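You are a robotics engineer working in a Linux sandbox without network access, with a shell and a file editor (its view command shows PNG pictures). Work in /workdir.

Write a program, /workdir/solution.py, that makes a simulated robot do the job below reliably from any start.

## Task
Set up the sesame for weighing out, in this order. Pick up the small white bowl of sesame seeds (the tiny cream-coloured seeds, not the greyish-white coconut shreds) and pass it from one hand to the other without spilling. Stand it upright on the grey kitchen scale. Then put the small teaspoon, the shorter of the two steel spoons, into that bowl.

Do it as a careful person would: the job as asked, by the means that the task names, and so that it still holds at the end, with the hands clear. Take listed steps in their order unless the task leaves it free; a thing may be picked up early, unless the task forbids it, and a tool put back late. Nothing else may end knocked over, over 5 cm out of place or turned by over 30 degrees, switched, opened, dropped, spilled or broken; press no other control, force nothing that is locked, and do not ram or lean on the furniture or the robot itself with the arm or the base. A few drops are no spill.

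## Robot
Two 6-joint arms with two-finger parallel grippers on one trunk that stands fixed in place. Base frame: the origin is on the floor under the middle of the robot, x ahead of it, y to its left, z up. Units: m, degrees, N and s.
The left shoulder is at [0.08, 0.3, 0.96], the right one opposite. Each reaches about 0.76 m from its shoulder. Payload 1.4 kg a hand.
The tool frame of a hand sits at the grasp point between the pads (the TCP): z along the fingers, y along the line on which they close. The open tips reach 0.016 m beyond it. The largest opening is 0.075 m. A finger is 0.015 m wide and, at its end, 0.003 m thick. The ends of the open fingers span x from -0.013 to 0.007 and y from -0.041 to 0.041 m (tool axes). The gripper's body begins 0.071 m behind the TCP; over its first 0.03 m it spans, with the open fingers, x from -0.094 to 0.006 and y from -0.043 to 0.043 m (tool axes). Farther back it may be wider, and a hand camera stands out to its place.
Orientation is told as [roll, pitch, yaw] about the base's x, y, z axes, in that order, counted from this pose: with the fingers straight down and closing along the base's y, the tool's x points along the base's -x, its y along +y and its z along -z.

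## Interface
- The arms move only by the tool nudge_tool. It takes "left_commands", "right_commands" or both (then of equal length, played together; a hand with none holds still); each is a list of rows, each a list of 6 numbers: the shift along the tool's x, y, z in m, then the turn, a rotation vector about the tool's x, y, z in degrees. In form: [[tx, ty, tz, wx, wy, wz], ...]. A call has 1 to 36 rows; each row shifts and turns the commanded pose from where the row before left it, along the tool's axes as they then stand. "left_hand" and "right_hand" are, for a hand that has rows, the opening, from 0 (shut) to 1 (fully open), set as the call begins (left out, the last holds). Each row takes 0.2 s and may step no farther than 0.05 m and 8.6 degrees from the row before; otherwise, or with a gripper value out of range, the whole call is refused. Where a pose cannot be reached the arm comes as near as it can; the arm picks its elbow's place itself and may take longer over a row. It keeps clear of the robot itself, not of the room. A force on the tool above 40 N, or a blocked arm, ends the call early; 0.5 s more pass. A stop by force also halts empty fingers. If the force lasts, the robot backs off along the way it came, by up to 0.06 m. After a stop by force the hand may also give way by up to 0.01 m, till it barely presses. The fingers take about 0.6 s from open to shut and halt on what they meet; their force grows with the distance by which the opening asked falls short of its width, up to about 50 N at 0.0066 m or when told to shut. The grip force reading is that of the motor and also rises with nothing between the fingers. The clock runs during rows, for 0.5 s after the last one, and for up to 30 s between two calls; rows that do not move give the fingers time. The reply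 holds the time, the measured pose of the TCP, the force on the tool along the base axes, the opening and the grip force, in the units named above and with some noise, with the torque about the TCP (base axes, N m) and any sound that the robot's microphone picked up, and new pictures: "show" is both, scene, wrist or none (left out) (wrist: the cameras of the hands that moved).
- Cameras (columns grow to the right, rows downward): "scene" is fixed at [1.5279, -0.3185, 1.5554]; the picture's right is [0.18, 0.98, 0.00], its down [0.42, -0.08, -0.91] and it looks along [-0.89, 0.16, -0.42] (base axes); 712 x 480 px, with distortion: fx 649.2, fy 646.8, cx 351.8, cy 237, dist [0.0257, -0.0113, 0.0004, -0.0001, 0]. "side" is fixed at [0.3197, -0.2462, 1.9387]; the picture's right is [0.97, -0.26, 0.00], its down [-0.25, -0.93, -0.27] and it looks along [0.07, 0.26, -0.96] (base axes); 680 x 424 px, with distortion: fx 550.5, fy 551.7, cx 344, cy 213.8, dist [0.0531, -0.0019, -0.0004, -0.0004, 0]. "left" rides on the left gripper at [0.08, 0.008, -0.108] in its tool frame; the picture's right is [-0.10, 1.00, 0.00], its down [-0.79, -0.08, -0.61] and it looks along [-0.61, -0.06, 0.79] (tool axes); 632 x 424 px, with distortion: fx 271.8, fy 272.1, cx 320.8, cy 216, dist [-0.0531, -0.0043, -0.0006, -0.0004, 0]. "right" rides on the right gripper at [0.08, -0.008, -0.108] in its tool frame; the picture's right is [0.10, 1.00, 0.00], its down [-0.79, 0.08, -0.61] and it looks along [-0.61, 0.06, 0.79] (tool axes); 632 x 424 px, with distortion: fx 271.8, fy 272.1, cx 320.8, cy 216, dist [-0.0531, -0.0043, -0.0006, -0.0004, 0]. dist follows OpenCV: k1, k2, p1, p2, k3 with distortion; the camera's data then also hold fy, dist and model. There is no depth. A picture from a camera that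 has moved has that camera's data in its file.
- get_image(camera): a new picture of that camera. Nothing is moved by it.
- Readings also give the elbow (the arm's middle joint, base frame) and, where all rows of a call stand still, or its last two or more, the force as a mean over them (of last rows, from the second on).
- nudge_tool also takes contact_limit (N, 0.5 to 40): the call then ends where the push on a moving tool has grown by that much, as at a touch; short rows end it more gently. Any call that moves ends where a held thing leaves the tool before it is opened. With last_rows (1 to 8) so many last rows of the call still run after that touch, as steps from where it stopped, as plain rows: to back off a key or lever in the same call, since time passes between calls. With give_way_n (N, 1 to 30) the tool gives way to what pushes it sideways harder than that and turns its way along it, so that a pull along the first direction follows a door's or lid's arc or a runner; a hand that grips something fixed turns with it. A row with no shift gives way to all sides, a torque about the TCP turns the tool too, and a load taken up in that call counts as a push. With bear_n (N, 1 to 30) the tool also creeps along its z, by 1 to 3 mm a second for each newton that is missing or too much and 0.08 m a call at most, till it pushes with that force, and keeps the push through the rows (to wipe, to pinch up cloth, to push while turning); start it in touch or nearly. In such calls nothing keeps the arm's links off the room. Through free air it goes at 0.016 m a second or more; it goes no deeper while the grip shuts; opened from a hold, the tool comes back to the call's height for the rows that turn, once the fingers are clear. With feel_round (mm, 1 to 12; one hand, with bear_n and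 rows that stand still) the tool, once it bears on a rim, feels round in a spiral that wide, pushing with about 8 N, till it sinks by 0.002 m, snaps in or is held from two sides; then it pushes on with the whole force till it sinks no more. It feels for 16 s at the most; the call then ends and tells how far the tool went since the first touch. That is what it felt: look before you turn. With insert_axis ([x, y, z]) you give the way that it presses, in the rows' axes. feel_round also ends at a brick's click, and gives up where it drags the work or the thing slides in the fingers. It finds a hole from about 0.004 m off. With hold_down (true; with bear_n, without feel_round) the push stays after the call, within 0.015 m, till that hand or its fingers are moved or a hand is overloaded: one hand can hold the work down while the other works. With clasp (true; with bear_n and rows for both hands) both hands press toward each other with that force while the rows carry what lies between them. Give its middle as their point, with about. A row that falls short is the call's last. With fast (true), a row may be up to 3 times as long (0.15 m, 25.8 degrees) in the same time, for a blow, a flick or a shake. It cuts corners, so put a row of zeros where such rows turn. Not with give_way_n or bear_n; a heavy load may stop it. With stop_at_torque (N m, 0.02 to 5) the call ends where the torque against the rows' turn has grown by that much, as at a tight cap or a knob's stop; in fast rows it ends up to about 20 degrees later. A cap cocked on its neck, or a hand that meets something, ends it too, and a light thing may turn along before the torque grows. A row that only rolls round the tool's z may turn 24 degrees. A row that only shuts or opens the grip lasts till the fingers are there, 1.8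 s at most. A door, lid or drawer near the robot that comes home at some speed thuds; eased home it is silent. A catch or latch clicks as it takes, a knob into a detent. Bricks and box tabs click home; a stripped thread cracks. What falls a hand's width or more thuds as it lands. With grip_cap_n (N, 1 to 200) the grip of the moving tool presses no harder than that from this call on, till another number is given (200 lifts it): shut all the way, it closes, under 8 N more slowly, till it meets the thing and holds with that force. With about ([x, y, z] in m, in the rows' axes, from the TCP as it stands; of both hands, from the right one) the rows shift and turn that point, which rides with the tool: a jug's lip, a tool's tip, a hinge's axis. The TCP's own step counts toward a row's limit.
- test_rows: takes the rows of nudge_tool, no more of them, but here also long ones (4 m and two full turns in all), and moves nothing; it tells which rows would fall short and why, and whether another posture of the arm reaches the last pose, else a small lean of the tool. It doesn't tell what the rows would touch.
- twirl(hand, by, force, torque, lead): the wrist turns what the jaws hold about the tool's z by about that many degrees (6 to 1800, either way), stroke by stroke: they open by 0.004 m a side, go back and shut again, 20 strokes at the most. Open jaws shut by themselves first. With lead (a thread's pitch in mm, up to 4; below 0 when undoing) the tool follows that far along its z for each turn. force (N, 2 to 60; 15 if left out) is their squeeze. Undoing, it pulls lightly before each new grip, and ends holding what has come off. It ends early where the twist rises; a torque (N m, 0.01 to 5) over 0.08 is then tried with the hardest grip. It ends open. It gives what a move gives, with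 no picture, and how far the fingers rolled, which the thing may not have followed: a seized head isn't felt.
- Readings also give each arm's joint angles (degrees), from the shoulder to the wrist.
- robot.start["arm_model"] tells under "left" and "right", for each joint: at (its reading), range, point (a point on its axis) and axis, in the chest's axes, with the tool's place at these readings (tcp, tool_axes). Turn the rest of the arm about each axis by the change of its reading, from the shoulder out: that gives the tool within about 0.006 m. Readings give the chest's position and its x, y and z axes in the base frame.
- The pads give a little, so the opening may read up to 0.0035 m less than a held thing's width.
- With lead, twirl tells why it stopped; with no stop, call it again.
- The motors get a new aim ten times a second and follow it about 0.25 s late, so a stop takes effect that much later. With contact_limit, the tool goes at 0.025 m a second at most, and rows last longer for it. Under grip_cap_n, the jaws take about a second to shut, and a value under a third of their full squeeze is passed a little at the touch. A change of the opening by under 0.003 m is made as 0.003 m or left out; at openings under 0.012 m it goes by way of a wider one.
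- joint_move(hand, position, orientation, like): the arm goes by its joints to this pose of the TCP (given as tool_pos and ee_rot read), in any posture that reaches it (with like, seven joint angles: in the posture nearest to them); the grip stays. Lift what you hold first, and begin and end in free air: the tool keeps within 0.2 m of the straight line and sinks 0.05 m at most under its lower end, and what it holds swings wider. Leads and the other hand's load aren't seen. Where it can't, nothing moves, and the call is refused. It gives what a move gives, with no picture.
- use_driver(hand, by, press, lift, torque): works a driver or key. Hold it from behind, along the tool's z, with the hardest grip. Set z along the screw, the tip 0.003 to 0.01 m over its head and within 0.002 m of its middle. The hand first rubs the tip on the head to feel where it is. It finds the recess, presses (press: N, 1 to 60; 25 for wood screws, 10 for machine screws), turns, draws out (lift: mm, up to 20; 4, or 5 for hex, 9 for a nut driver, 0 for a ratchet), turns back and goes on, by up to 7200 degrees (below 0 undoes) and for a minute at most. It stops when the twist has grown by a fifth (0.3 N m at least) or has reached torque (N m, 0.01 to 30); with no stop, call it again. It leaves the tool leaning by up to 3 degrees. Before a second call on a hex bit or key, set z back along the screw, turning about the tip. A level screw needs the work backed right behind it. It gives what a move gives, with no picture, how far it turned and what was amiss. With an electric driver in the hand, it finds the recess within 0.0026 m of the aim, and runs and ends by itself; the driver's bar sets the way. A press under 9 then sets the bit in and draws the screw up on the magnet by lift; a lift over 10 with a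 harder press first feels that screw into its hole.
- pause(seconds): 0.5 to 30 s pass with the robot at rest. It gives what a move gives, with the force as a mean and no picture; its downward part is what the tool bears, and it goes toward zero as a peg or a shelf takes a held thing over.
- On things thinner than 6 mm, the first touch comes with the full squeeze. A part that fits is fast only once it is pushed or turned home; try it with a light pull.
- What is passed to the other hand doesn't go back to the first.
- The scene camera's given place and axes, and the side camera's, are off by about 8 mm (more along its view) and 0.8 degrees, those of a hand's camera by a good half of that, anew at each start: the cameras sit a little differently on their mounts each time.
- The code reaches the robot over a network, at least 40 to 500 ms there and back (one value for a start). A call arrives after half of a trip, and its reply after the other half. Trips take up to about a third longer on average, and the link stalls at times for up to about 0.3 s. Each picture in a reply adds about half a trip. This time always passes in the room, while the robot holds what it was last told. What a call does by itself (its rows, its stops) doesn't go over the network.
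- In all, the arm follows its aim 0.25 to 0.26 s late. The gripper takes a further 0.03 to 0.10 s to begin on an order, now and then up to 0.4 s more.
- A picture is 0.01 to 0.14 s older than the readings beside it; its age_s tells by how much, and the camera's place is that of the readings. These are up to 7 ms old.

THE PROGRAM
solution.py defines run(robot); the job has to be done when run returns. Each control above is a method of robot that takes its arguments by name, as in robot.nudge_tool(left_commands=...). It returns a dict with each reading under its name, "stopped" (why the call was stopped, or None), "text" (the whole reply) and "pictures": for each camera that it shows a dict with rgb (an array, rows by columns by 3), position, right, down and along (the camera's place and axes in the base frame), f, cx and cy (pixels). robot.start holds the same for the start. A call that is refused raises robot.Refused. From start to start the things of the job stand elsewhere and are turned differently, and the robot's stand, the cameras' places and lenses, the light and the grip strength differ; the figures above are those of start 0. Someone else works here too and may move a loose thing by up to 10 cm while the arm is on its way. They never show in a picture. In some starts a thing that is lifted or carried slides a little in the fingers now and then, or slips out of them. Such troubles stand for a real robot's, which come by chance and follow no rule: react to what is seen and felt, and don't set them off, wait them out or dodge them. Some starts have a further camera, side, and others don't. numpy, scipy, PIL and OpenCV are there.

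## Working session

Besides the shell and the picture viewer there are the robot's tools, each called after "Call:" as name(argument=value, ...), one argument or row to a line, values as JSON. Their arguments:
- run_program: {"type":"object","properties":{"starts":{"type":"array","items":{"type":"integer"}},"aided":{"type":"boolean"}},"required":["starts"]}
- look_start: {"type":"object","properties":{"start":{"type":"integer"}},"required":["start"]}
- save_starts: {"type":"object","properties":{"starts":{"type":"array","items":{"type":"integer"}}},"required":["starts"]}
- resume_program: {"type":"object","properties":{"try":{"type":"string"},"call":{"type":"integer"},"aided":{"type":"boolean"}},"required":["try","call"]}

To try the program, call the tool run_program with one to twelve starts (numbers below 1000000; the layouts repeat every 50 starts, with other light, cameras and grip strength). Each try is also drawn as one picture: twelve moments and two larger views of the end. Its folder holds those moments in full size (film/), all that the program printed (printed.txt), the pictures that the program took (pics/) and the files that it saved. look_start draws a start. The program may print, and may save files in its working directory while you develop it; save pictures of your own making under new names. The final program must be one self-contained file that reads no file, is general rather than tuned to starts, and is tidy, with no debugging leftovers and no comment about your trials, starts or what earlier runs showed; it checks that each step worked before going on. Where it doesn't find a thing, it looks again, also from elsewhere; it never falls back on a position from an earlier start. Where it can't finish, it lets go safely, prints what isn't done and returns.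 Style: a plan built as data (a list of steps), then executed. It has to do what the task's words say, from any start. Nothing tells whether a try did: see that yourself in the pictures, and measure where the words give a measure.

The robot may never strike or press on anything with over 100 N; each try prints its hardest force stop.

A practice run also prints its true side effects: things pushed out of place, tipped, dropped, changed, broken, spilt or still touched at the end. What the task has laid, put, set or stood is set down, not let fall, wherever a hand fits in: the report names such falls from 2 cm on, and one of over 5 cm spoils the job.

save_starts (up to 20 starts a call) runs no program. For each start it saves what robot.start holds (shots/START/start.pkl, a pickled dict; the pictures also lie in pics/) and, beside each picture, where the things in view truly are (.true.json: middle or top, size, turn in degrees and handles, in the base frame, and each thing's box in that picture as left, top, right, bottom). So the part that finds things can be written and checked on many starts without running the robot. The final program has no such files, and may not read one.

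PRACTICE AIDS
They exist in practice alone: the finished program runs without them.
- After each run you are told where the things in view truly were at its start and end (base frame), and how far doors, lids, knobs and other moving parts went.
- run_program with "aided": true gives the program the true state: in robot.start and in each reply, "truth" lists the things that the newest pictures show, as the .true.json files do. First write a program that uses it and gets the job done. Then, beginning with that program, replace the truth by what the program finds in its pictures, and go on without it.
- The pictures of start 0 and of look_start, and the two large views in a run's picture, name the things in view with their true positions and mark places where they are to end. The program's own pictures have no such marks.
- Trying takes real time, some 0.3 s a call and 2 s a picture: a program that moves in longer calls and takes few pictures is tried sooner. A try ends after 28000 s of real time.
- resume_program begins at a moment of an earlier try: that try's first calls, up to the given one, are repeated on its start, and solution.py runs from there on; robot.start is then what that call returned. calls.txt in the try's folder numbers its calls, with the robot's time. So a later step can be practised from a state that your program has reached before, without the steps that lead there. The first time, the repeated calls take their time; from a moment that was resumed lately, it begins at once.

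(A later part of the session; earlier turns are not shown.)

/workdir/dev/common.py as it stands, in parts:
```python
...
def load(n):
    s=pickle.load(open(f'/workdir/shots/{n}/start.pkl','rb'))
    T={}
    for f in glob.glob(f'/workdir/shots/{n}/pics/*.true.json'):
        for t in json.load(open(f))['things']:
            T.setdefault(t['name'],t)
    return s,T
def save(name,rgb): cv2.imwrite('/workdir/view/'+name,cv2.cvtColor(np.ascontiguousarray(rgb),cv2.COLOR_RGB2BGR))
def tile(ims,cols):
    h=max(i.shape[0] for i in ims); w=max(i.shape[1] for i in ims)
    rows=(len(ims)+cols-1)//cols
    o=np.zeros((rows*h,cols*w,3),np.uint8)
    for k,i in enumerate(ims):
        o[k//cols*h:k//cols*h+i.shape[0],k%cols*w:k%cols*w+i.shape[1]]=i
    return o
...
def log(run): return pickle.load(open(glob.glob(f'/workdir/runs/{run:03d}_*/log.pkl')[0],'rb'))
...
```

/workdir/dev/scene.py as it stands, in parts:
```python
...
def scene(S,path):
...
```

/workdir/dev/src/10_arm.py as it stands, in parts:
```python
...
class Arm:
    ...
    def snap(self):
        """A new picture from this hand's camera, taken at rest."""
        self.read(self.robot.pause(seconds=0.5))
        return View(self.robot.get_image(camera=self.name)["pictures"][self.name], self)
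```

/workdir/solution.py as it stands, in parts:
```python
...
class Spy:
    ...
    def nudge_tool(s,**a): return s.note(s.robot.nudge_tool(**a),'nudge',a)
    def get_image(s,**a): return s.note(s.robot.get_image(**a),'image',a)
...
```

Call:
run_program(
  starts=[1,2,3,4,5,6],
  aided=true,
)

```text
start 1: the program ran to its end; ended at 364 s after 133 calls; force stops 0; side effects: none; picture: runs/009_start1/film.png
truly, at the start (base frame, m): sesame bowl middle [0.637, 0.064, 0.925], turned -90.0 degrees; kitchen scale middle [0.389, -0.147, 0.909], turned -86.0 degrees; teaspoon middle [0.353, 0.138, 0.907], turned -84.0 degrees; kitchen scale tare button middle [0.307, -0.208, 0.919], slid to -0.0 (shut 0.0, open 0.002); walnut piece middle [0.604, 0.186, 0.93], turned -79.0 degrees; walnut piece middle [0.624, 0.204, 0.929], turned -87.0 degrees; walnut half middle [0.614, 0.169, 0.93], turned -99.0 degrees; walnut piece middle [0.632, 0.219, 0.932], turned -64.0 degrees; walnut half middle [0.62, 0.186, 0.922], turned 44.0 degrees; walnut half middle [0.627, 0.183, 0.933], turned -91.0 degrees; walnut piece middle [0.642, 0.216, 0.925], turned -88.0 degrees; walnut piece middle [0.643, 0.206, 0.927], turned -65.0 degrees; walnut piece middle [0.622, 0.149, 0.927], turned -66.0 degrees; walnut half middle [0.637, 0.16, 0.932], turned -99.0 degrees; walnut bowl middle [0.644, 0.179, 0.925], turned -90.0 degrees; walnut piece middle [0.649, 0.182, 0.929], turned -97.0 degrees
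truly, at the end (base frame, m): sesame bowl middle [0.393, -0.141, 0.943], turned -138.0 degrees; kitchen scale middle [0.389, -0.147, 0.909], turned -86.0 degrees; teaspoon middle [0.395, -0.102, 0.965], turned -87.0 degrees; kitchen scale tare button middle [0.307, -0.208, 0.919], slid to -0.0 (shut 0.0, open 0.002); hob power key middle [0.634, -0.41, 0.906], slid to -0.0 (shut 0.0, open 0.002); hob minus key middle [0.634, -0.45, 0.906], slid to -0.0 (shut 0.0, open 0.002); walnut piece middle [0.603, 0.191, 0.93], turned -83.0 degrees; hob plus key middle [0.634, -0.49, 0.906], slid to -0.0 (shut 0.0, open 0.002); walnut piece middle [0.624, 0.208, 0.929], turned -91.0 degrees; walnut piece middle [0.634, 0.221, 0.932], turned -71.0 degrees; walnut half middle [0.611, 0.174, 0.93], turned -105.0 degrees; walnut half middle [0.625, 0.186, 0.933], turned -95.0 degrees; walnut half middle [0.618, 0.19, 0.922], turned 38.0 degrees; walnut piece middle [0.644, 0.217, 0.925], turned -96.0 degrees; walnut piece middle [0.644, 0.207, 0.927], turned -71.0 degrees; hob one zone key middle [0.634, -0.55, 0.906], slid to -0.0 (shut 0.0, open 0.002)
truly, parts that move: kitchen scale tare button slides from 0 (shut) to 2 (open) mm: -0 at the start, -0 to -0 on the way, -0 at the end; hob power key slides from 0 (shut) to 2 (open) mm: -0 at the start, -0 to -0 on the way, -0 at the end; hob minus key slides from 0 (shut) to 2 (open) mm: -0 at the start, -0 to -0 on the way, -0 at the end; hob plus key slides from 0 (shut) to 2 (open) mm: -0 at the start, -0 to -0 on the way, -0 at the end; hob one zone key slides from 0 (shut) to 2 (open) mm: -0 at the start, -0 to -0 on the way, -0 at the end; hob two zone key slides from 0 (shut) to 2 (open) mm: -0 at the start, -0 to -0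 on the way, -0 at the end; right island unit drawer slides from 0 (shut) to 475 (open) mm: 0 at the start, 0 to 0 on the way, 0 at the end; hob three zone key slides from 0 (shut) to 2 (open) mm: -0 at the start, -0 to -0 on the way, -0 at the end
Could not pick up the teaspoon: the spoon is not where it was.
Done: the sesame bowl stands on the scale with the teaspoon in it.

start 2: the program ran to its end; ended at 397 s after 160 calls; force stops 0; side effects: none; picture: runs/009_start2/film.png
truly, at the start (base frame, m): sesame bowl middle [0.687, -0.086, 0.925], turned -90.0 degrees; kitchen scale middle [0.445, -0.339, 0.909], turned 179.0 degrees; teaspoon middle [0.572, -0.033, 0.907], turned -104.0 degrees; top left island unit drawer middle [0.602, 0.55, 0.779], slid to 0.0 (shut 0.0, open 0.475); middle island cupboard door middle [0.404, -0.05, 0.51], turned to 0.0 degrees (shut 0.0, open 108.0); walnut piece middle [0.654, 0.036, 0.93], turned -79.0 degrees; walnut piece middle [0.674, 0.054, 0.929], turned -87.0 degrees; walnut piece middle [0.682, 0.069, 0.932], turned -64.0 degrees; walnut piece middle [0.672, -0.001, 0.927], turned -66.0 degrees
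truly, at the end (base frame, m): sesame bowl middle [0.444, -0.338, 0.943], turned -122.0 degrees; kitchen scale middle [0.445, -0.339, 0.909], turned 179.0 degrees; teaspoon middle [0.466, -0.307, 0.966], turned -129.0 degrees; kitchen scale tare button middle [0.392, -0.252, 0.919], slid to -0.0 (shut 0.0, open 0.002); hob power key middle [0.684, -0.56, 0.906], slid to -0.0 (shut 0.0, open 0.002); hob minus key middle [0.684, -0.6, 0.906], slid to -0.0 (shut 0.0, open 0.002); top left island unit drawer middle [0.602, 0.55, 0.779], slid to 0.0 (shut 0.0, open 0.475)
truly, parts that move: top left island unit drawer slides from 0 (shut) to 475 (open) mm: 0 at the start, 0 to 0 on the way, 0 at the end; middle island cupboard door turns from 0 (shut) to 108 (open) degrees: 0 at the start, 0 to 0 on the way, 0 at the end; hob power key slides from 0 (shut) to 2 (open) mm: -0 at the start, -0 to -0 on the way, -0 at the end; hob minus key slides from 0 (shut) to 2 (open) mm: -0 at the start, -0 to -0 on the way, -0 at the end; kitchen scale tare button slides from 0 (shut) to 2 (open) mm: -0 at the start, -0 to -0 on the way, -0 at the end; hob plus key slides from 0 (shut) to 2 (open) mm: -0 at the start, -0 to -0 on the way, -0 at the end; hob one zone key slides from 0 (shut) to 2 (open) mm: -0 at the start, -0 to -0 on the way, -0 at the end
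Could not pick up the teaspoon: the right arm cannot reach along its way.
Could not pick up the teaspoon: the spoon is not where it was.
Done: the sesame bowl stands on the scale with the teaspoon in it.

start 3: the program ran to its end; ended at 429 s after 160 calls; force stops 0; side effects: none; picture: runs/009_start3/film.png
truly, at the start (base frame, m): sesame bowl middle [0.687, -0.036, 0.925], turned -90.0 degrees; kitchen scale middle [0.441, -0.205, 0.909], turned -90.0 degrees; teaspoon middle [0.486, 0.118, 0.907], turned -82.0 degrees; kitchen scale tare button middle [0.355, -0.259, 0.919], slid to -0.0 (shut 0.0, open 0.002); right island unit drawer middle [0.602, -0.6, 0.779], slid to 0.0 (shut 0.0, open 0.475); walnut piece middle [0.654, 0.086, 0.93], turned -79.0 degrees; walnut piece middle [0.66, 0.087, 0.926], turned -87.0 degrees; hob power key middle [0.684, -0.51, 0.906], slid to -0.0 (shut 0.0, open 0.002); walnut piece middle [0.674, 0.104, 0.929], turned -87.0 degrees; walnut piece middle [0.682, 0.119, 0.932], turned -64.0 degrees; walnut half middle [0.664, 0.069, 0.93], turned -99.0 degrees; walnut piece middle [0.692, 0.116, 0.925], turned -88.0 degrees; walnut half middle [0.677, 0.083, 0.933], turned -91.0 degrees; hob minus key middle [0.684, -0.55, 0.906], slid to -0.0 (shut 0.0, open 0.002); walnut piece middle [0.693, 0.106, 0.927], turned -65.0 degrees; top left island unit drawer middle [0.602, 0.6, 0.779], slid to 0.0 (shut 0.0, open 0.475)
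truly, at the end (base frame, m): sesame bowl middle [0.439, -0.204, 0.943], turned -74.0 degrees; kitchen scale middle [0.441, -0.205, 0.909], turned -90.0 degrees; teaspoon middle [0.456, -0.17, 0.966], turned -136.0 degrees; kitchen scale tare button middle [0.355, -0.259, 0.919], slid to -0.0 (shut 0.0, open 0.002); hob power key middle [0.684, -0.51, 0.906], slid to -0.0 (shut 0.0, open 0.002); hob plus key middle [0.684, -0.59, 0.906], slid to -0.0 (shut 0.0, open 0.002)
truly, parts that move: kitchen scale tare button slides from 0 (shut) to 2 (open) mm: -0 at the start, -0 to -0 on the way, -0 at the end; right island unit drawer slides from 0 (shut) to 475 (open) mm: 0 at the start, 0 to 0 on the way, 0 at the end; hob power key slides from 0 (shut) to 2 (open) mm: -0 at the start, -0 to -0 on the way, -0 at the end; hob minus key slides from 0 (shut) to 2 (open) mm: -0 at the start, -0 to -0 on the way, -0 at the end; top left island unit drawer slides from 0 (shut) to 475 (open) mm: 0 at the start, 0 to 0 on the way, 0 at the end; hob plus key slides from 0 (shut) to 2 (open) mm: -0 at the start, -0 to -0 on the way, -0 at the end
Could not pick up the teaspoon: the spoon is not where it was.
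Could not pick up the teaspoon: the right arm cannot reach along its way.
Done: the sesame bowl stands on the scale with the teaspoon in it.

start 4: the program ran to its end; ended at 301 s after 114 calls; force stops 0; side effects: none; picture: runs/009_start4/film.png
truly, at the start (base frame, m): sesame bowl middle [0.687, 0.114, 0.925], turned -90.0 degrees; kitchen scale middle [0.456, -0.065, 0.909], turned -40.0 degrees; teaspoon middle [0.486, 0.236, 0.907], turned -156.0 degrees; kitchen scale tare button middle [0.443, -0.166, 0.919], slid to -0.0 (shut 0.0, open 0.002); right island unit drawer middle [0.602, -0.45, 0.779], slid to 0.0 (shut 0.0, open 0.475); walnut piece middle [0.654, 0.236, 0.93], turned -79.0 degrees; walnut half middle [0.664, 0.219, 0.93], turned -99.0 degrees; walnut piece middle [0.674, 0.254, 0.929], turned -87.0 degrees; walnut half middle [0.677, 0.233, 0.933], turned -91.0 degrees; walnut piece middle [0.682, 0.269, 0.932], turned -64.0 degrees; walnut piece middle [0.672, 0.199, 0.927], turned -66.0 degrees; hob power key middle [0.684, -0.36, 0.906], slid to -0.0 (shut 0.0, open 0.002); walnut piece middle [0.693, 0.256, 0.927], turned -65.0 degrees; walnut piece middle [0.692, 0.266, 0.925], turned -88.0 degrees; walnut piece middle [0.682, 0.194, 0.926], turned -89.0 degrees; walnut half middle [0.687, 0.21, 0.932], turned -99.0 degrees
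truly, at the end (base frame, m): sesame bowl middle [0.452, -0.067, 0.943], turned -160.0 degrees; kitchen scale middle [0.456, -0.065, 0.909], turned -40.0 degrees; teaspoon middle [0.479, -0.085, 0.965], turned 140.0 degrees; kitchen scale tare button middle [0.443, -0.166, 0.919], slid to -0.0 (shut 0.0, open 0.002); walnut piece middle [0.654, 0.236, 0.93], turned -79.0 degrees; walnut piece middle [0.674, 0.254, 0.929], turned -87.0 degrees; walnut piece middle [0.682, 0.269, 0.932], turned -64.0 degrees; walnut half middle [0.664, 0.219, 0.93], turned -99.0 degrees; walnut half middle [0.677, 0.233, 0.933], turned -91.0 degrees; walnut piece middle [0.692, 0.266, 0.925], turned -88.0 degrees; walnut piece middle [0.693, 0.256, 0.927], turned -65.0 degrees; hob minus key middle [0.684, -0.4, 0.906], slid to -0.0 (shut 0.0, open 0.002); hob power key middle [0.684, -0.36, 0.906], slid to -0.0 (shut 0.0, open 0.002); walnut piece middle [0.672, 0.199, 0.927], turned -66.0 degrees; hob plus key middle [0.684, -0.44, 0.906], slid to -0.0 (shut 0.0, open 0.002); walnut half middle [0.687, 0.21, 0.932], turned -99.0 degrees
truly, parts that move: kitchen scale tare button slides from 0 (shut) to 2 (open) mm: -0 at the start, -0 to -0 on the way, -0 at the end; right island unit drawer slides from 0 (shut) to 475 (open) mm: 0 at the start, 0 to 0 on the way, 0 at the end; hob power key slides from 0 (shut) to 2 (open) mm: -0 at the start, -0 to -0 on the way, -0 at the end; hob minus key slides from 0 (shut) to 2 (open) mm: -0 at the start, -0 to -0 on the way, -0 at the end; hob plus key slides from 0 (shut) to 2 (open) mm: -0 at the start, -0 to -0 on the way, -0 at the end; hob one zone key slides from 0 (shut) to 2 (open) mm: -0 at the start, -0 to -0 on the way, -0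 at the end; hob two zone key slides from 0 (shut) to 2 (open) mm: -0 at the start, -0 to -0 on the way, -0 at the end; hob three zone key slides from 0 (shut) to 2 (open) mm: -0 at the start, -0 to -0 on the way, -0 at the end
Done: the sesame bowl stands on the scale with the teaspoon in it.

start 5: the program ran to its end; ended at 264 s after 119 calls; force stops 0; side effects: none; picture: runs/009_start5/film.png
truly, at the start (base frame, m): sesame bowl middle [0.687, 0.014, 0.925], turned -90.0 degrees; kitchen scale middle [0.463, -0.092, 0.909], turned 97.0 degrees; teaspoon middle [0.446, 0.129, 0.907], turned -95.0 degrees; kitchen scale tare button middle [0.542, -0.027, 0.919], slid to -0.0 (shut 0.0, open 0.002); walnut piece middle [0.654, 0.136, 0.93], turned -79.0 degrees; walnut piece middle [0.66, 0.137, 0.926], turned -87.0 degrees; walnut piece middle [0.674, 0.154, 0.929], turned -87.0 degrees; walnut piece middle [0.682, 0.169, 0.932], turned -64.0 degrees; right island unit drawer middle [0.602, -0.55, 0.779], slid to 0.0 (shut 0.0, open 0.475); walnut half middle [0.664, 0.119, 0.93], turned -99.0 degrees; walnut half middle [0.677, 0.133, 0.933], turned -91.0 degrees; hob power key middle [0.684, -0.46, 0.906], slid to -0.0 (shut 0.0, open 0.002); walnut piece middle [0.692, 0.166, 0.925], turned -88.0 degrees; walnut piece middle [0.693, 0.156, 0.927], turned -65.0 degrees; walnut piece middle [0.672, 0.099, 0.927], turned -66.0 degrees; walnut bowl middle [0.694, 0.129, 0.925], turned -90.0 degrees
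truly, at the end (base frame, m): sesame bowl middle [0.466, -0.095, 0.943], turned -141.0 degrees; kitchen scale middle [0.463, -0.092, 0.909], turned 97.0 degrees; teaspoon middle [0.496, -0.066, 0.966], turned -140.0 degrees; hob power key middle [0.684, -0.46, 0.906], slid to -0.0 (shut 0.0, open 0.002); hob minus key middle [0.684, -0.5, 0.906], slid to -0.0 (shut 0.0, open 0.002); hob plus key middle [0.684, -0.54, 0.906], slid to -0.0 (shut 0.0, open 0.002); walnut piece middle [0.654, 0.136, 0.93], turned -79.0 degrees; walnut piece middle [0.682, 0.169, 0.932], turned -64.0 degrees; walnut piece middle [0.674, 0.154, 0.929], turned -87.0 degrees; walnut piece middle [0.66, 0.137, 0.926], turned -87.0 degrees; walnut piece middle [0.692, 0.166, 0.925], turned -88.0 degrees; hob one zone key middle [0.684, -0.6, 0.906], slid to -0.0 (shut 0.0, open 0.002); walnut half middle [0.677, 0.133, 0.933], turned -91.0 degrees; kitchen scale tare button middle [0.542, -0.027, 0.919], slid to -0.0 (shut 0.0, open 0.002); walnut half middle [0.664, 0.119, 0.93], turned -99.0 degrees; walnut piece middle [0.693, 0.156, 0.927], turned -65.0 degrees
truly, parts that move: kitchen scale tare button slides from 0 (shut) to 2 (open) mm: -0 at the start, -0 to -0 on the way, -0 at the end; right island unit drawer slides from 0 (shut) to 475 (open) mm: 0 at the start, 0 to 0 on the way, 0 at the end; hob power key slides from 0 (shut) to 2 (open) mm: -0 at the start, -0 to -0 on the way, -0 at the end; hob minus key slides from 0 (shut) to 2 (open) mm: -0 at the start, -0 to -0 on the way, -0 at the end; hob plus key slides from 0 (shut) to 2 (open) mm: -0 at the start, -0 to -0 on the way, -0 at the end; hob one zone key slides from 0 (shut) to 2 (open) mm: -0 at the start, -0 to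 -0 on the way, -0 at the end
Done: the sesame bowl stands on the scale with the teaspoon in it.

start 6: the program ran to its end; ended at 291 s after 112 calls; force stops 0; side effects: spilled 10 ml or g; something was spilt; picture: runs/009_start6/film.png
truly, at the start (base frame, m): sesame bowl middle [0.687, 0.014, 0.925], turned -90.0 degrees; kitchen scale middle [0.455, -0.115, 0.909], turned -121.0 degrees; teaspoon middle [0.546, 0.153, 0.907], turned -8.0 degrees; kitchen scale tare button middle [0.353, -0.117, 0.919], slid to -0.0 (shut 0.0, open 0.002); walnut piece middle [0.654, 0.136, 0.93], turned -79.0 degrees; walnut piece middle [0.674, 0.154, 0.929], turned -87.0 degrees; right island unit drawer middle [0.602, -0.55, 0.779], slid to 0.0 (shut 0.0, open 0.475); walnut piece middle [0.682, 0.169, 0.932], turned -64.0 degrees; walnut half middle [0.664, 0.119, 0.93], turned -99.0 degrees; walnut half middle [0.677, 0.133, 0.933], turned -91.0 degrees; hob power key middle [0.684, -0.46, 0.906], slid to -0.0 (shut 0.0, open 0.002); walnut piece middle [0.692, 0.166, 0.925], turned -88.0 degrees; walnut piece middle [0.693, 0.156, 0.927], turned -65.0 degrees; walnut piece middle [0.672, 0.099, 0.927], turned -66.0 degrees; walnut bowl middle [0.694, 0.129, 0.925], turned -90.0 degrees; hob minus key middle [0.684, -0.5, 0.906], slid to -0.0 (shut 0.0, open 0.002)
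truly, at the end (base frame, m): sesame bowl middle [0.455, -0.118, 0.943], turned -146.0 degrees; kitchen scale middle [0.455, -0.115, 0.909], turned -121.0 degrees; teaspoon middle [0.412, -0.121, 0.966], turned 6.0 degrees; kitchen scale tare button middle [0.353, -0.117, 0.919], slid to -0.0 (shut 0.0, open 0.002); hob power key middle [0.684, -0.46, 0.906], slid to -0.0 (shut 0.0, open 0.002); hob minus key middle [0.684, -0.5, 0.906], slid to -0.0 (shut 0.0, open 0.002); walnut piece middle [0.654, 0.136, 0.93], turned -79.0 degrees; hob plus key middle [0.684, -0.54, 0.906], slid to -0.0 (shut 0.0, open 0.002); walnut piece middle [0.682, 0.169, 0.932], turned -63.0 degrees; walnut piece middle [0.674, 0.154, 0.929], turned -87.0 degrees; walnut piece middle [0.692, 0.166, 0.925], turned -88.0 degrees; walnut half middle [0.677, 0.133, 0.933], turned -91.0 degrees; walnut piece middle [0.693, 0.156, 0.927], turned -65.0 degrees; walnut half middle [0.664, 0.119, 0.93], turned -99.0 degrees; walnut piece middle [0.712, 0.165, 0.928], turned -43.0 degrees; walnut piece middle [0.708, 0.155, 0.927], turned -91.0 degrees
truly, parts that move: kitchen scale tare button slides from 0 (shut) to 2 (open) mm: -0 at the start, -0 to -0 on the way, -0 at the end; right island unit drawer slides from 0 (shut) to 475 (open) mm: 0 at the start, 0 to 0 on the way, 0 at the end; hob power key slides from 0 (shut) to 2 (open) mm: -0 at the start, -0 to -0 on the way, -0 at the end; hob minus key slides from 0 (shut) to 2 (open) mm: -0 at the start, -0 to -0 on the way, -0 at the end; hob plus key slides from 0 (shut) to 2 (open) mm: -0 at the start, -0 to -0 on the way, -0 at the end; hob one zone key slides from 0 (shut) to 2 (open) mm: -0 at the start, -0 to -0 on the way, -0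 at the end
Done: the sesame bowl stands on the scale with the teaspoon in it.
```

```bash
cd /workdir; cat > dev/nt.sh <<'E'
#!/bin/bash
# nt.sh run [from] [to] : condensed notes
awk -F'[][]' -v a=${2:-0} -v b=${3:-9999} '$2>=a && $2<=b' /workdir/runs/$1/notes.txt | grep -v '      took' | sed -e 's/array(//g; s/  */ /g; s/,z\[0.9, 0.91[48]\]//g; s/\[ /[/g; s/ \]/]/g' | cut -c1-230
E
chmod +x dev/nt.sh; dev/nt.sh 009_start6 38 | sed 's/scale=.*//'
```

```text
[38] note scale ([0.445, -0.105, 0.918]), 60) 0.77
[38] note bowl ([0.673 , 0.03 , 0.9485]), 0) 0.0
[38] note spoon ([0.5301, 0.1639, 0.9]), -7) 0.0
[38] ===== pick up the bowl t 83.2
[39] travel l p=[0.603 0.0115 0.9917] q=[27 48 45 43 75 -51] F=[-9.2, 5.5, -3.1] o=0.0276
[41] look left 223 drift [-2.2 3.8 -2.5] [0.3 0.2 0.4] bowl=[0.687, 0.014, 0.925],y-90.0,t0,z[0.9, 0.949] 
[41] see_bowl True 0.88 [0.6758 0.0274 0.9485] tilt [0. 0.]
[42] glide l p=[0.621 0.0151 0.9392] q=[26 54 45 38 74 -52] F=[-7.6, 3.0, -1.9] o=0.0276 err=[4.2 -1.3 3.8] [-0.1 -0.6 0.]
[46] settle l p=[0.6258 0.0135 0.9421] q=[26 56 41 39 74 -52] F=[5.3, -2.4, 0.8] o=0.0276 err=[-0.6 0.3 1.] [0.2 -0.2 -0.2]
[47] grip 0.0 l p=[0.627 0.0145 0.9431] q=[26 55 42 38 74 -52] F=[5.9, -3.9, 2.4] o=0.0042
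[48] glide l p=[0.608 0.011 0.9769] q=[27 52 40 44 75 -51] F=[-1.1, 0.9, -5.5] o=0.0037 err=[-0.8 -2. 6.1] [-0.2 -0.4 -0.6]
[49] settle l p=[0.6061 0.0095 0.9848] q=[27 51 39 45 74 -51] F=[-2.8, 1.4, -4.4] o=0.0037 err=[1.1 -0.6 -1.7] [0.2 -0.2 0.1]
[50] ===== pass the bowl to the other hand t 126.3
[51] glide l p=[0.4309 0.0829 0.9777] q=[20 16 93 51 48 -96] F=[2.5, -1.8, -2.8] o=0.0037 err=[1.6 -0.7 5.3] [-0.7 -0.8 -0.1]
[52] settle l p=[0.4317 0.0834 0.9807] q=[20 16 93 51 48 -97] F=[2.7, -2.0, -2.5] o=0.0037 err=[0.8 -1.2 2.3] [-0.2 -0.1 0.2]
[53] travel r p=[0.5006 -0.0107 1.0307] q=[27 37 51 56 75 23] F=[2.1, 0.5, 1.8] o=0.0286
[55] look right 394 drift [0.5 -2.3 -0.9] [-0.3 0.1 -0.1] bowl=[0.498, 0.042, 0.962],y-141.0,t3,z[0.934, 0.99] 
[56] see_bowl True 0.96 [0.4856 0.0525 0.9853] tilt [-2.4 -2.5]
[57] glide r p=[0.5025 -0.0203 1.0183] q=[26 32 62 47 73 23] F=[6.5, 1.8, 1.4] o=0.0286 err=[0.5 -0. 4.5] [0.5 -0.6 0.1]
[59] look right 394 drift [-0.5 -0.3 -0.9] [-0.2 0.5 0.1] bowl=[0.498, 0.042, 0.962],y-141.0,t3,z[0.934, 0.991] 
[60] see_bowl True 0.91 [0.4858 0.053 0.9864] tilt [-2.3 -2.5]
[61] glide r p=[0.5007 0.0013 0.9789] q=[28 33 71 36 75 25] F=[-5.3, -2.9, -0.4] o=0.0286 err=[-1.1 1.3 0.4] [-0.1 -0.1 0.2]
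[61] settle r p=[0.5007 0.0013 0.9789] q=[28 33 71 36 75 25] F=[-5.3, -2.9, -0.4] o=0.0286 err=[-1.1 1.3 0.4] [-0.1 -0.1 0.2]
[62] grip 0.0 r p=[0.4989 0.0035 0.9795] q=[28 32 72 36 74 22] F=[-0.2, -1.9, 0.4] o=0.004
[65] grip 0.022 l p=[0.4338 0.084 0.9859] q=[20 15 93 50 47 -97] F=[2.7, -1.3, 0.3] o=0.0216
[66] glide l p=[0.4129 0.0937 1.0299] q=[19 10 90 59 47 -98] F=[-0.1, -0.4, -2.2] o=0.0216 err=[-0.1 -0.8 0.5] [0.2 0. -0.1]
[67] ===== stand the bowl on the scale t 162.9
[68] travel l p=[0.3676 0.3834 1.1139] q=[-15 0 75 76 90 0] F=[2.2, -0.2, 0.6] o=0.0216
[69] glide r p=[0.4624 -0.155 0.9783] q=[10 18 90 44 64 4] F=[4.5, 1.0, -1.9] o=0.0033 err=[-0.5 0.4 4.7] [0.5 -0.5 -0.1]
[70] settle r p=[0.4616 -0.155 0.9802] q=[10 17 90 44 64 5] F=[3.4, 0.8, -2.9] o=0.0032 err=[0.4 0.3 2.9] [0.4 -0.3 0.]
[71] travel l p=[0.4265 0.0071 1.2241] q=[49 10 63 49 107 -69] F=[-2.0, 3.7, -3.2] o=0.0745
[73] look left 557 drift [-2. 2.5 -1.9] [0.1 -0.1 0.] bowl=[0.458, -0.112, 0.96],y-146.0,t2,z[0.933, 0.987] 
[74] see_bowl True 0.93 [0.4501 -0.1021 0.9853] tilt [1.5 -1.6]
[74] note scale ([0.448, -0.105, 0.918]), 60) 0.62
[75] glide r p=[0.4564 -0.1591 0.9705] q=[10 16 94 41 66 4] F=[5.5, 0.4, -0.8] o=0.0032 err=[0. 0.9 1.1] [0.2 -0.4 -0.1]
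[75] settle r p=[0.4564 -0.1591 0.9705] q=[10 16 94 41 66 4] F=[5.5, 0.4, -0.8] o=0.0032 err=[0. 0.9 1.1] [0.2 -0.4 -0.1]
[76] glide r p=[0.4577 -0.1577 0.965] q=[10 16 95 39 66 4] F=[6.1, -0.1, 0.4] o=0.0032 err=[-1.2 -0.4 -2.5] [-0.1 0.1 -0.1]
[77] glide r p=[0.457 -0.1588 0.9642] q=[10 15 96 38 66 4] F=[0.9, 0.0, -0.1] o=0.0032 err=[-0.6 0.6 -1.6] [-0.1 0.5 0.1]
[77] note bowl ([0.445 , -0.105 , 0.9665]), -36) 0.93
[79] grip 0.022 r p=[0.4571 -0.1588 0.9645] q=[10 15 96 38 66 4] F=[2.5, -1.3, 0.4] o=0.0222
[80] glide r p=[0.4607 -0.1794 1.0092] q=[7 15 86 50 64 1] F=[-6.8, 0.4, -4.6] o=0.0222 err=[0.4 -0.1 0.6] [-0. 0.1 -0.1]
[82] look left 612 drift [-2.4 2.5 -2.2] [0.1 -0.1 0.] bowl=[0.455, -0.118, 0.943],y-146.0,t0,z[0.918, 0.967] 
[82] see_bowl True 0.98 [0.4474 -0.1085 0.9665] tilt [0. 0.]
[82] ===== pick up the teaspoon t 201.6
[83] travel r p=[0.3688 -0.3837 1.1143] q=[-15 0 75 76 90 0] F=[-0.2, -0.4, -2.5] o=0.0222
[84] travel l p=[0.5077 0.1634 0.9713] q=[17 37 57 66 93 10] F=[-1.2, -0.4, 0.0] o=0.0745
[86] look left 722 drift [0. -2.5 -0.5] [0. 0.1 -0.1] bowl=[0.455, -0.118, 0.943],y-146.0,t0,z[0.918, 0.967] 
[86] note spoon ([0.5346, 0.1614, 0.9]), -5) 0.9
[87] glide l p=[0.5078 0.164 0.9328] q=[17 37 66 58 94 12] F=[3.9, -1.7, 0.0] o=0.0278 err=[1.1 -0.5 4.5] [-0.1 -0.7 -0.2]
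[89] look left 649 drift [1.2 -3. -0.8] [-0.1 0.2 -0.2] bowl=[0.455, -0.118, 0.943],y-146.0,t0,z[0.918, 0.967] 
[90] glide l p=[0.5072 0.1641 0.9165] q=[17 36 71 54 94 12] F=[7.0, -3.2, 3.4] o=0.0278 err=[1.7 -0.6 0.8] [-0.2 -0.5 -0.1]
[92] settle l p=[0.5092 0.1636 0.9166] q=[17 36 71 53 95 12] F=[1.2, 0.2, -0.6] o=0.0278 err=[-0.3 -0.1 0.7] [-0.1 0.1 0.1]
[93] grip 0.0 l p=[0.5104 0.1633 0.9168] q=[17 36 71 53 95 12] F=[1.5, -0.5, 0.0] o=0.0058
[95] ===== put the teaspoon into the bowl t 229.7
[96] travel l p=[0.3946 -0.0987 1.0375] q=[37 38 55 59 59 68] F=[6.4, -3.4, 2.6] o=0.0058
[98] look left 793 drift [1.4 2.7 -3.4] [0.4 0. 0.1] bowl=[0.455, -0.118, 0.943],y-146.0,t0,z[0.918, 0.967] 
[99] travel r p=[0.5192 -0.2571 1.2072] q=[-12 24 44 75 52 94] F=[-5.4, 1.7, -4.6] o=0.075
[101] look right 557 drift [0.5 -2.6 0.7] [0.6 0.2 -0.] bowl=[0.455, -0.118, 0.943],y-146.0,t0,z[0.918, 0.967] 
[101] see_bowl True 0.92 [0.4478 -0.1079 0.9665] tilt [0. 0.]
[102] glide l p=[0.396 -0.1025 0.9977] q=[37 37 65 49 59 69] F=[4.3, -2.7, 1.9] o=0.0058 err=[-0.5 -0.2 2.3] [-0.4 -0.3 -0.3]
[102] settle l p=[0.396 -0.1025 0.9977] q=[37 37 65 49 59 69] F=[4.3, -2.7, 1.9] o=0.0058 err=[-0.5 -0.2 0.3] [-0.4 -0.3 -0.3]
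[103] glide l p=[0.396 -0.1025 0.991] q=[37 37 67 47 59 69] F=[3.1, -2.6, 1.5] o=0.0058 err=[-0.5 -0.2 1.] [-0.3 -0.2 -0.2]
[104] note spoon ([0.4128, -0.1138, 0.9688]), 4) 0.92
[105] grip 0.022 l p=[0.3962 -0.1024 0.9908] q=[37 37 67 47 59 69] F=[2.9, -2.6, 1.7] o=0.0219
[106] note spoon ([0.3925, -0.1116, 0.984]), 4) 0.92
[106] ===== check the result and clear the hands t 258.2
[107] travel l p=[0.3677 0.3829 1.1119] q=[-15 0 75 76 90 0] F=[4.8, 1.7, 5.2] o=0.0219
[108] travel r p=[0.3676 -0.3826 1.1119] q=[-15 0 75 76 90 0] F=[2.5, -0.3, 0.9] o=0.075
[109] travel r p=[0.3475 -0.1403 1.1679] q=[46 -6 78 79 109 -97] F=[0.5, -1.5, -1.8] o=0.075
[111] look right 952 drift [-1.6 0.2 -1.2] [0.1 -0.2 0.1] bowl=[0.455, -0.118, 0.943],y-146.0,t0,z[0.918, 0.967] 
[111] note scale ([0.445, -0.105, 0.918]), 60) 0.73
[111] see_bowl True 0.99 [0.447 -0.108 0.9665] tilt [0. 0.]
[111] spoon_in_bowl 0.64
[112] travel r p=[0.37 -0.3819 1.1128] q=[-15 0 75 76 90 0] F=[-1.5, 1.2, -1.5] o=0.075
```

View /workdir/runs/009_start6/film.png

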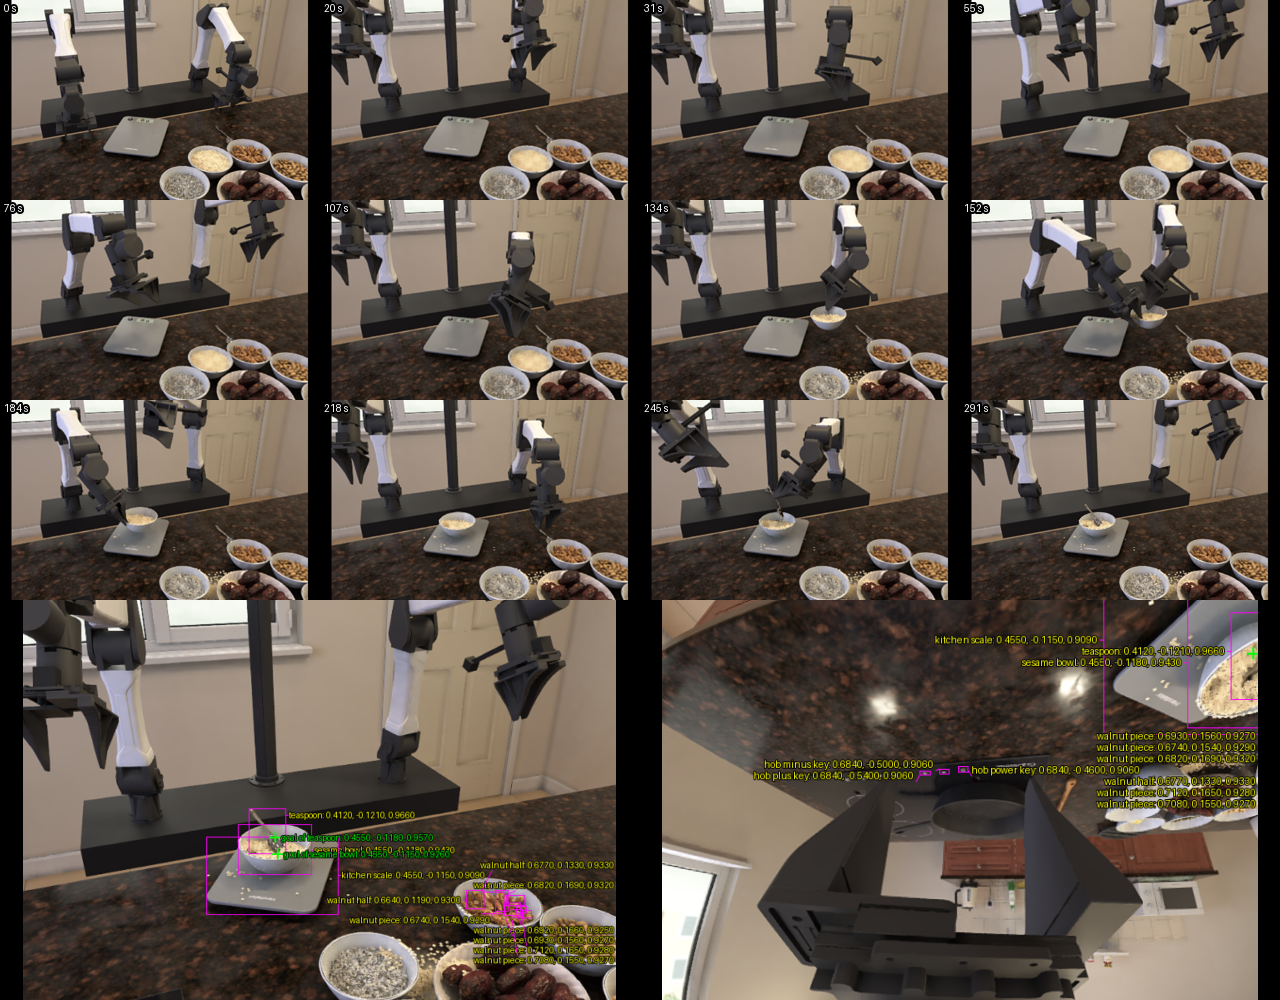

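```bash
cd /workdir/dev; cat > pics.py <<'E'
from common import *; import sys
L=pickle.load(open(f'/workdir/runs/{sys.argv[1]}/log.pkl','rb')); ims=[]
for i in map(int,sys.argv[2:]):
    im=np.array(list(L[i]['r']['pictures'].values())[0]['rgb']).copy(); cv2.putText(im,str(i),(5,415),0,.8,(255,255,0),2); ims.append(im)
save('a.png',tile(ims,2))
E
python3 pics.py 009_start6 41 55 73 82
```

```text
(no output)
```

View /workdir/view/a.png

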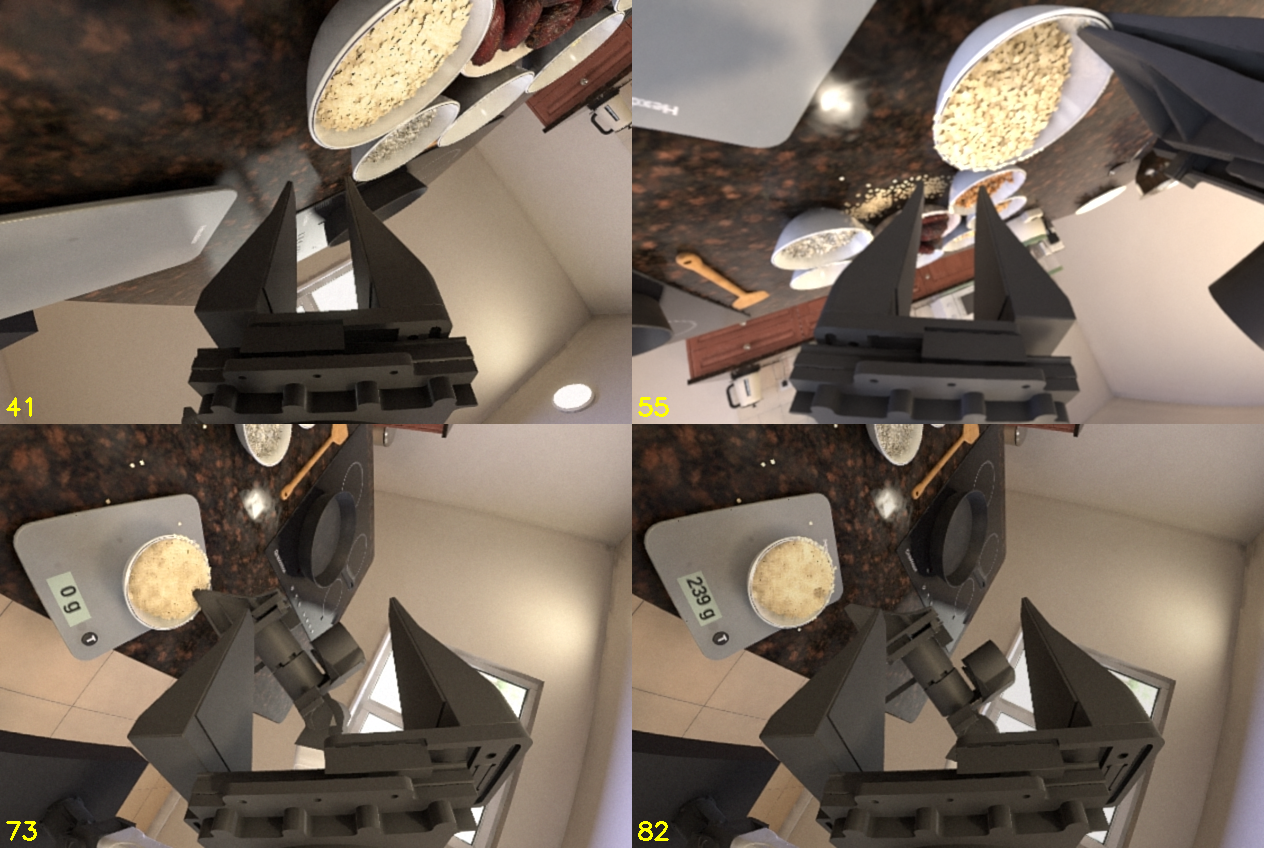

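```bash
cd /workdir; sed -n 48,66p runs/009_start6/calls.txt | cut -c1-200; ls runs/009_start6/pics | head -8; cd dev; python3 -c "
from common import *
L=pickle.load(open('/workdir/runs/009_start6/log.pkl','rb'))
for i in range(39,52):
    e=L[i]; r=e['r']; a=e['args']; rows=np.array(a.get('left_commands',[[0]*6]))
    print(i,e['tag'],r['time_s'],len(rows),np.abs(rows[:,:3]).max().round(4),np.abs(rows[:,3:]).max().round(2),r['left_tool_pos'],r['left_ee_rot'],r['left_opening'],r['left_gripper_force'],r['left_moment'])
"
```

```text
48 123.6 s nudge_tool
49 125.0 s nudge_tool
50 126.3 s pause
51 133.8 s nudge_tool
52 135.2 s nudge_tool
53 140.0 s nudge_tool
54 141.3 s pause
55 141.6 s get_image
56 143.3 s pause
57 145.4 s nudge_tool
58 146.7 s pause
59 147.0 s get_image
60 148.7 s pause
61 151.9 s nudge_tool
62 153.9 s nudge_tool
63 155.6 s nudge_tool
64 157.0 s nudge_tool
65 158.8 s nudge_tool
66 161.6 s nudge_tool
000_left.json
000_left.png
000_right.json
000_right.png
000_scene.json
000_scene.png
000_side.json
000_side.png
39 nudge 107.1 25 0.0225 5.74 [0.6107, -0.0115, 1.0089] [37.6, -37.7, -98.7] 0.0276 0.1 [-0.01, -0.06, 0.05]
40 pause 108.4 1 0 0 [0.6107, -0.0116, 1.009] [37.6, -37.7, -98.8] 0.0276 0.1 [-0.04, -0.02, 0.07]Traceback (most recent call last):
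  File "<string>", line 6, in <module>
    print(i,e['tag'],r['time_s'],len(rows),np.abs(rows[:,:3]).max().round(4),np.abs(rows[:,3:]).max().round(2),r['left_tool_pos'],r['left_ee_rot'],r['left_opening'],r['left_gripper_force'],r['left_moment'])
                     ~^^^^^^^^^^
KeyError: 'time_s'
```

```bash
cd /workdir/dev; cat > rex.py <<'E'
"""rex.py run first last cam : write a solution.py that repeats the logged calls first..last, with a picture after each"""
from common import *; import sys
L=pickle.load(open(f'/workdir/runs/{sys.argv[1]}/log.pkl','rb'))
calls=[(i,L[i]['tag'],L[i]['args']) for i in range(int(sys.argv[2]),int(sys.argv[3])+1)]
for i,t,a in calls:
    r=L[i]['r']
    if t=='nudge':
        h='left' if 'left_commands' in a else 'right'; rows=np.array(a[h+'_commands'])
        print(i,r['time_s'],len(rows),np.abs(rows[:,:3]).max().round(4),np.abs(rows[:,3:]).max().round(2),r[h+'_tool_pos'],r[h+'_ee_rot'],r[h+'_opening'],r[h+'_gripper_force'],r[h+'_moment'])
open('/workdir/solution.py','w').write(f'''CALLS={calls!r}
def run(robot):
    for i,t,a in CALLS:
        if t!='nudge': continue
        robot.nudge_tool(**a)
        r=robot.get_image(camera={sys.argv[4]!r})
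        print(i,[(x['centre'],x['yaw'],x['tilt']) for x in r.get('truth',[]) if x['name']=='sesame bowl'])
''')
E
python3 rex.py 009_start6 42 49 scene
```

```text
42 112.2 11 0.007 0.31 [0.6315, -0.0122, 0.9585] [36.6, -37.6, -98.6] 0.0276 0.0 [0.04, 0.06, 0.06]
43 113.6 3 0.0017 0.21 [0.6358, -0.0135, 0.9568] [36.9, -37.2, -99.1] 0.0276 0.0 [0.03, 0.04, 0.01]
44 115.2 4 0.0027 0.32 [0.6356, -0.0133, 0.952] [36.4, -37.4, -98.4] 0.0276 0.0 [0.07, 0.08, -0.03]
45 116.8 4 0.003 0.29 [0.635, -0.013, 0.9573] [36.7, -37.3, -98.6] 0.0276 0.0 [0.01, -0.03, 0.01]
46 118.2 3 0.0014 0.22 [0.6359, -0.0138, 0.9614] [37.1, -37.8, -98.7] 0.0276 0.0 [0.0, -0.01, 0.03]
47 120.2 5 0.0 0.0 [0.6371, -0.0128, 0.9626] [37.7, -37.6, -98.8] 0.0042 49.8 [0.01, -0.01, 0.02]
48 123.6 13 0.0063 0.87 [0.6176, -0.016, 0.9963] [36.7, -37.6, -98.0] 0.0037 49.3 [0.0, 0.01, -0.02]
49 125.0 3 0.0022 0.38 [0.6155, -0.0173, 1.0042] [37.1, -37.9, -99.0] 0.0037 50.2 [-0.07, 0.04, 0.0]
```

Call:
resume_program(
  try="009_start6",
  call=41,
  aided=true,
)

```text
start 6: the program ran to its end; ended at 128 s after 16 calls; force stops 0; side effects: sesame bowl is still touched; picture: runs/010_start6/film.png
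truly, at the start (base frame, m): sesame bowl middle [0.687, 0.014, 0.925], turned -90.0 degrees; kitchen scale middle [0.455, -0.115, 0.909], turned -121.0 degrees; teaspoon middle [0.546, 0.153, 0.907], turned -8.0 degrees; kitchen scale tare button middle [0.353, -0.117, 0.919], slid to -0.0 (shut 0.0, open 0.002); walnut piece middle [0.654, 0.136, 0.93], turned -79.0 degrees; walnut piece middle [0.674, 0.154, 0.929], turned -87.0 degrees; right island unit drawer middle [0.602, -0.55, 0.779], slid to 0.0 (shut 0.0, open 0.475); walnut piece middle [0.682, 0.169, 0.932], turned -64.0 degrees; walnut half middle [0.664, 0.119, 0.93], turned -99.0 degrees; walnut half middle [0.677, 0.133, 0.933], turned -91.0 degrees; hob power key middle [0.684, -0.46, 0.906], slid to -0.0 (shut 0.0, open 0.002); walnut piece middle [0.692, 0.166, 0.925], turned -88.0 degrees; walnut piece middle [0.693, 0.156, 0.927], turned -65.0 degrees; walnut piece middle [0.672, 0.099, 0.927], turned -66.0 degrees; walnut bowl middle [0.694, 0.129, 0.925], turned -90.0 degrees; hob minus key middle [0.684, -0.5, 0.906], slid to -0.0 (shut 0.0, open 0.002)
truly, at the end (base frame, m): sesame bowl middle [0.673, 0.01, 0.951], turned -104.0 degrees; kitchen scale middle [0.455, -0.115, 0.909], turned -121.0 degrees; teaspoon middle [0.546, 0.153, 0.907], turned -8.0 degrees; walnut piece middle [0.672, 0.099, 0.927], turned -66.0 degrees; walnut piece middle [0.682, 0.094, 0.926], turned -89.0 degrees; walnut piece middle [0.692, 0.094, 0.929], turned -79.0 degrees; walnut piece middle [0.705, 0.09, 0.935], turned -109.0 degrees; walnut half middle [0.664, 0.119, 0.93], turned -99.0 degrees; walnut half middle [0.687, 0.11, 0.932], turned -99.0 degrees; walnut piece middle [0.707, 0.1, 0.935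], turned -76.0 degrees; walnut piece middle [0.722, 0.097, 0.937], turned -81.0 degrees; walnut piece middle [0.654, 0.136, 0.93], turned -79.0 degrees; walnut half middle [0.677, 0.133, 0.933], turned -91.0 degrees; coconut bowl middle [0.745, -0.089, 0.925], turned -86.0 degrees; walnut bowl middle [0.694, 0.129, 0.925], turned -90.0 degrees; walnut half middle [0.722, 0.117, 0.941], turned -91.0 degrees
truly, parts that move: kitchen scale tare button slides from 0 (shut) to 2 (open) mm: -0 at the start, -0 to -0 on the way, -0 at the end; right island unit drawer slides from 0 (shut) to 475 (open) mm: 0 at the start, 0 to 0 on the way, 0 at the end; hob power key slides from 0 (shut) to 2 (open) mm: -0 at the start, -0 to -0 on the way, -0 at the end; hob minus key slides from 0 (shut) to 2 (open) mm: -0 at the start, -0 to -0 on the way, -0 at the end; hob plus key slides from 0 (shut) to 2 (open) mm: -0 at the start, -0 to -0 on the way, -0 at the end; hob one zone key slides from 0 (shut) to 2 (open) mm: -0 at the start, -0 to -0 on the way, -0 at the end
42 [([0.687, 0.014, 0.925], -90.0, 0)]
43 [([0.687, 0.014, 0.925], -90.0, 0)]
44 [([0.687, 0.014, 0.925], -90.0, 0)]
45 [([0.687, 0.014, 0.925], -90.0, 0)]
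46 [([0.687, 0.014, 0.925], -90.0, 0)]
47 [([0.69, 0.01, 0.926], -97.0, 6)]
48 [([0.675, 0.011, 0.94], -103.0, 9)]
49 [([0.673, 0.01, 0.951], -104.0, 9)]
```

```bash
cd /workdir; cat > solution.py <<'E'
def run(robot):
    r=robot.get_image(camera='side')
    print([(x['centre'],x['yaw'],x['tilt']) for x in r.get('truth',[]) if x['name']=='sesame bowl'])
    robot.get_image(camera='left')
E
```

```text
(no output)
```

Call:
resume_program(
  try="009_start6",
  call=47,
  aided=true,
)

```text
start 6: the program ran to its end; ended at 121 s after 2 calls; force stops 0; side effects: sesame bowl is still touched; picture: runs/011_start6/film.png
truly, at the start (base frame, m): sesame bowl middle [0.687, 0.014, 0.925], turned -90.0 degrees; kitchen scale middle [0.455, -0.115, 0.909], turned -121.0 degrees; teaspoon middle [0.546, 0.153, 0.907], turned -8.0 degrees; kitchen scale tare button middle [0.353, -0.117, 0.919], slid to -0.0 (shut 0.0, open 0.002); walnut piece middle [0.654, 0.136, 0.93], turned -79.0 degrees; walnut piece middle [0.674, 0.154, 0.929], turned -87.0 degrees; right island unit drawer middle [0.602, -0.55, 0.779], slid to 0.0 (shut 0.0, open 0.475); walnut piece middle [0.682, 0.169, 0.932], turned -64.0 degrees; walnut half middle [0.664, 0.119, 0.93], turned -99.0 degrees; walnut half middle [0.677, 0.133, 0.933], turned -91.0 degrees; hob power key middle [0.684, -0.46, 0.906], slid to -0.0 (shut 0.0, open 0.002); walnut piece middle [0.692, 0.166, 0.925], turned -88.0 degrees; walnut piece middle [0.693, 0.156, 0.927], turned -65.0 degrees; walnut piece middle [0.672, 0.099, 0.927], turned -66.0 degrees; walnut bowl middle [0.694, 0.129, 0.925], turned -90.0 degrees; hob minus key middle [0.684, -0.5, 0.906], slid to -0.0 (shut 0.0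, open 0.002)
truly, at the end (base frame, m): sesame bowl middle [0.689, 0.01, 0.926], turned -97.0 degrees; kitchen scale middle [0.455, -0.115, 0.909], turned -121.0 degrees; teaspoon middle [0.546, 0.153, 0.907], turned -8.0 degrees; walnut piece middle [0.682, 0.094, 0.926], turned -89.0 degrees; walnut piece middle [0.672, 0.099, 0.927], turned -66.0 degrees; walnut piece middle [0.692, 0.094, 0.929], turned -79.0 degrees; walnut piece middle [0.705, 0.09, 0.935], turned -109.0 degrees; walnut half middle [0.687, 0.11, 0.932], turned -99.0 degrees; walnut half middle [0.664, 0.119, 0.93], turned -99.0 degrees; walnut piece middle [0.707, 0.1, 0.935], turned -76.0 degrees; walnut piece middle [0.722, 0.097, 0.937], turned -81.0 degrees; coconut bowl middle [0.746, -0.088, 0.925], turned -89.0 degrees; walnut piece middle [0.654, 0.136, 0.93], turned -79.0 degrees; walnut half middle [0.677, 0.133, 0.933], turned -91.0 degrees; date middle [0.779, 0.014, 0.93], turned -68.0 degrees; walnut piece middle [0.73, 0.107, 0.932], turned -107.0 degrees
truly, parts that move: kitchen scale tare button slides from 0 (shut) to 2 (open) mm: -0 at the start, -0 to -0 on the way, -0 at the end; right island unit drawer slides from 0 (shut) to 475 (open) mm: 0 at the start, 0 to 0 on the way, 0 at the end; hob power key slides from 0 (shut) to 2 (open) mm: -0 at the start, -0 to -0 on the way, -0 at the end; hob minus key slides from 0 (shut) to 2 (open) mm: -0 at the start, -0 to -0 on the way, -0 at the end
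[([0.689, 0.01, 0.926], -97.0, 4)]
```

```bash
cd /workdir; ls runs/011_start6/pics runs/010_start6/pics; cd dev; python3 -c "
from common import *
f=sorted(glob.glob('/workdir/runs/011_start6/pics/*.png')); f=[x for x in f if '000_' not in x]; print(f)
ims=[cv2.imread(x)[...,::-1] for x in f]
g=sorted(glob.glob('/workdir/runs/010_start6/pics/*scene.png'))[-1]; ims.append(cv2.imread(g)[...,::-1])
save('a.png',tile(ims,2))"
```

```text
runs/010_start6/pics:
055_left.json
055_left.png
057_scene.json
057_scene.png
059_scene.json
059_scene.png
061_scene.json
061_scene.png
063_scene.json
063_scene.png
065_scene.json
065_scene.png
067_scene.json
067_scene.png
069_scene.json
069_scene.png
071_scene.json
071_scene.png

runs/011_start6/pics:
065_side.json
065_side.png
066_left.json
066_left.png
['/workdir/runs/011_start6/pics/065_side.png', '/workdir/runs/011_start6/pics/066_left.png']
```

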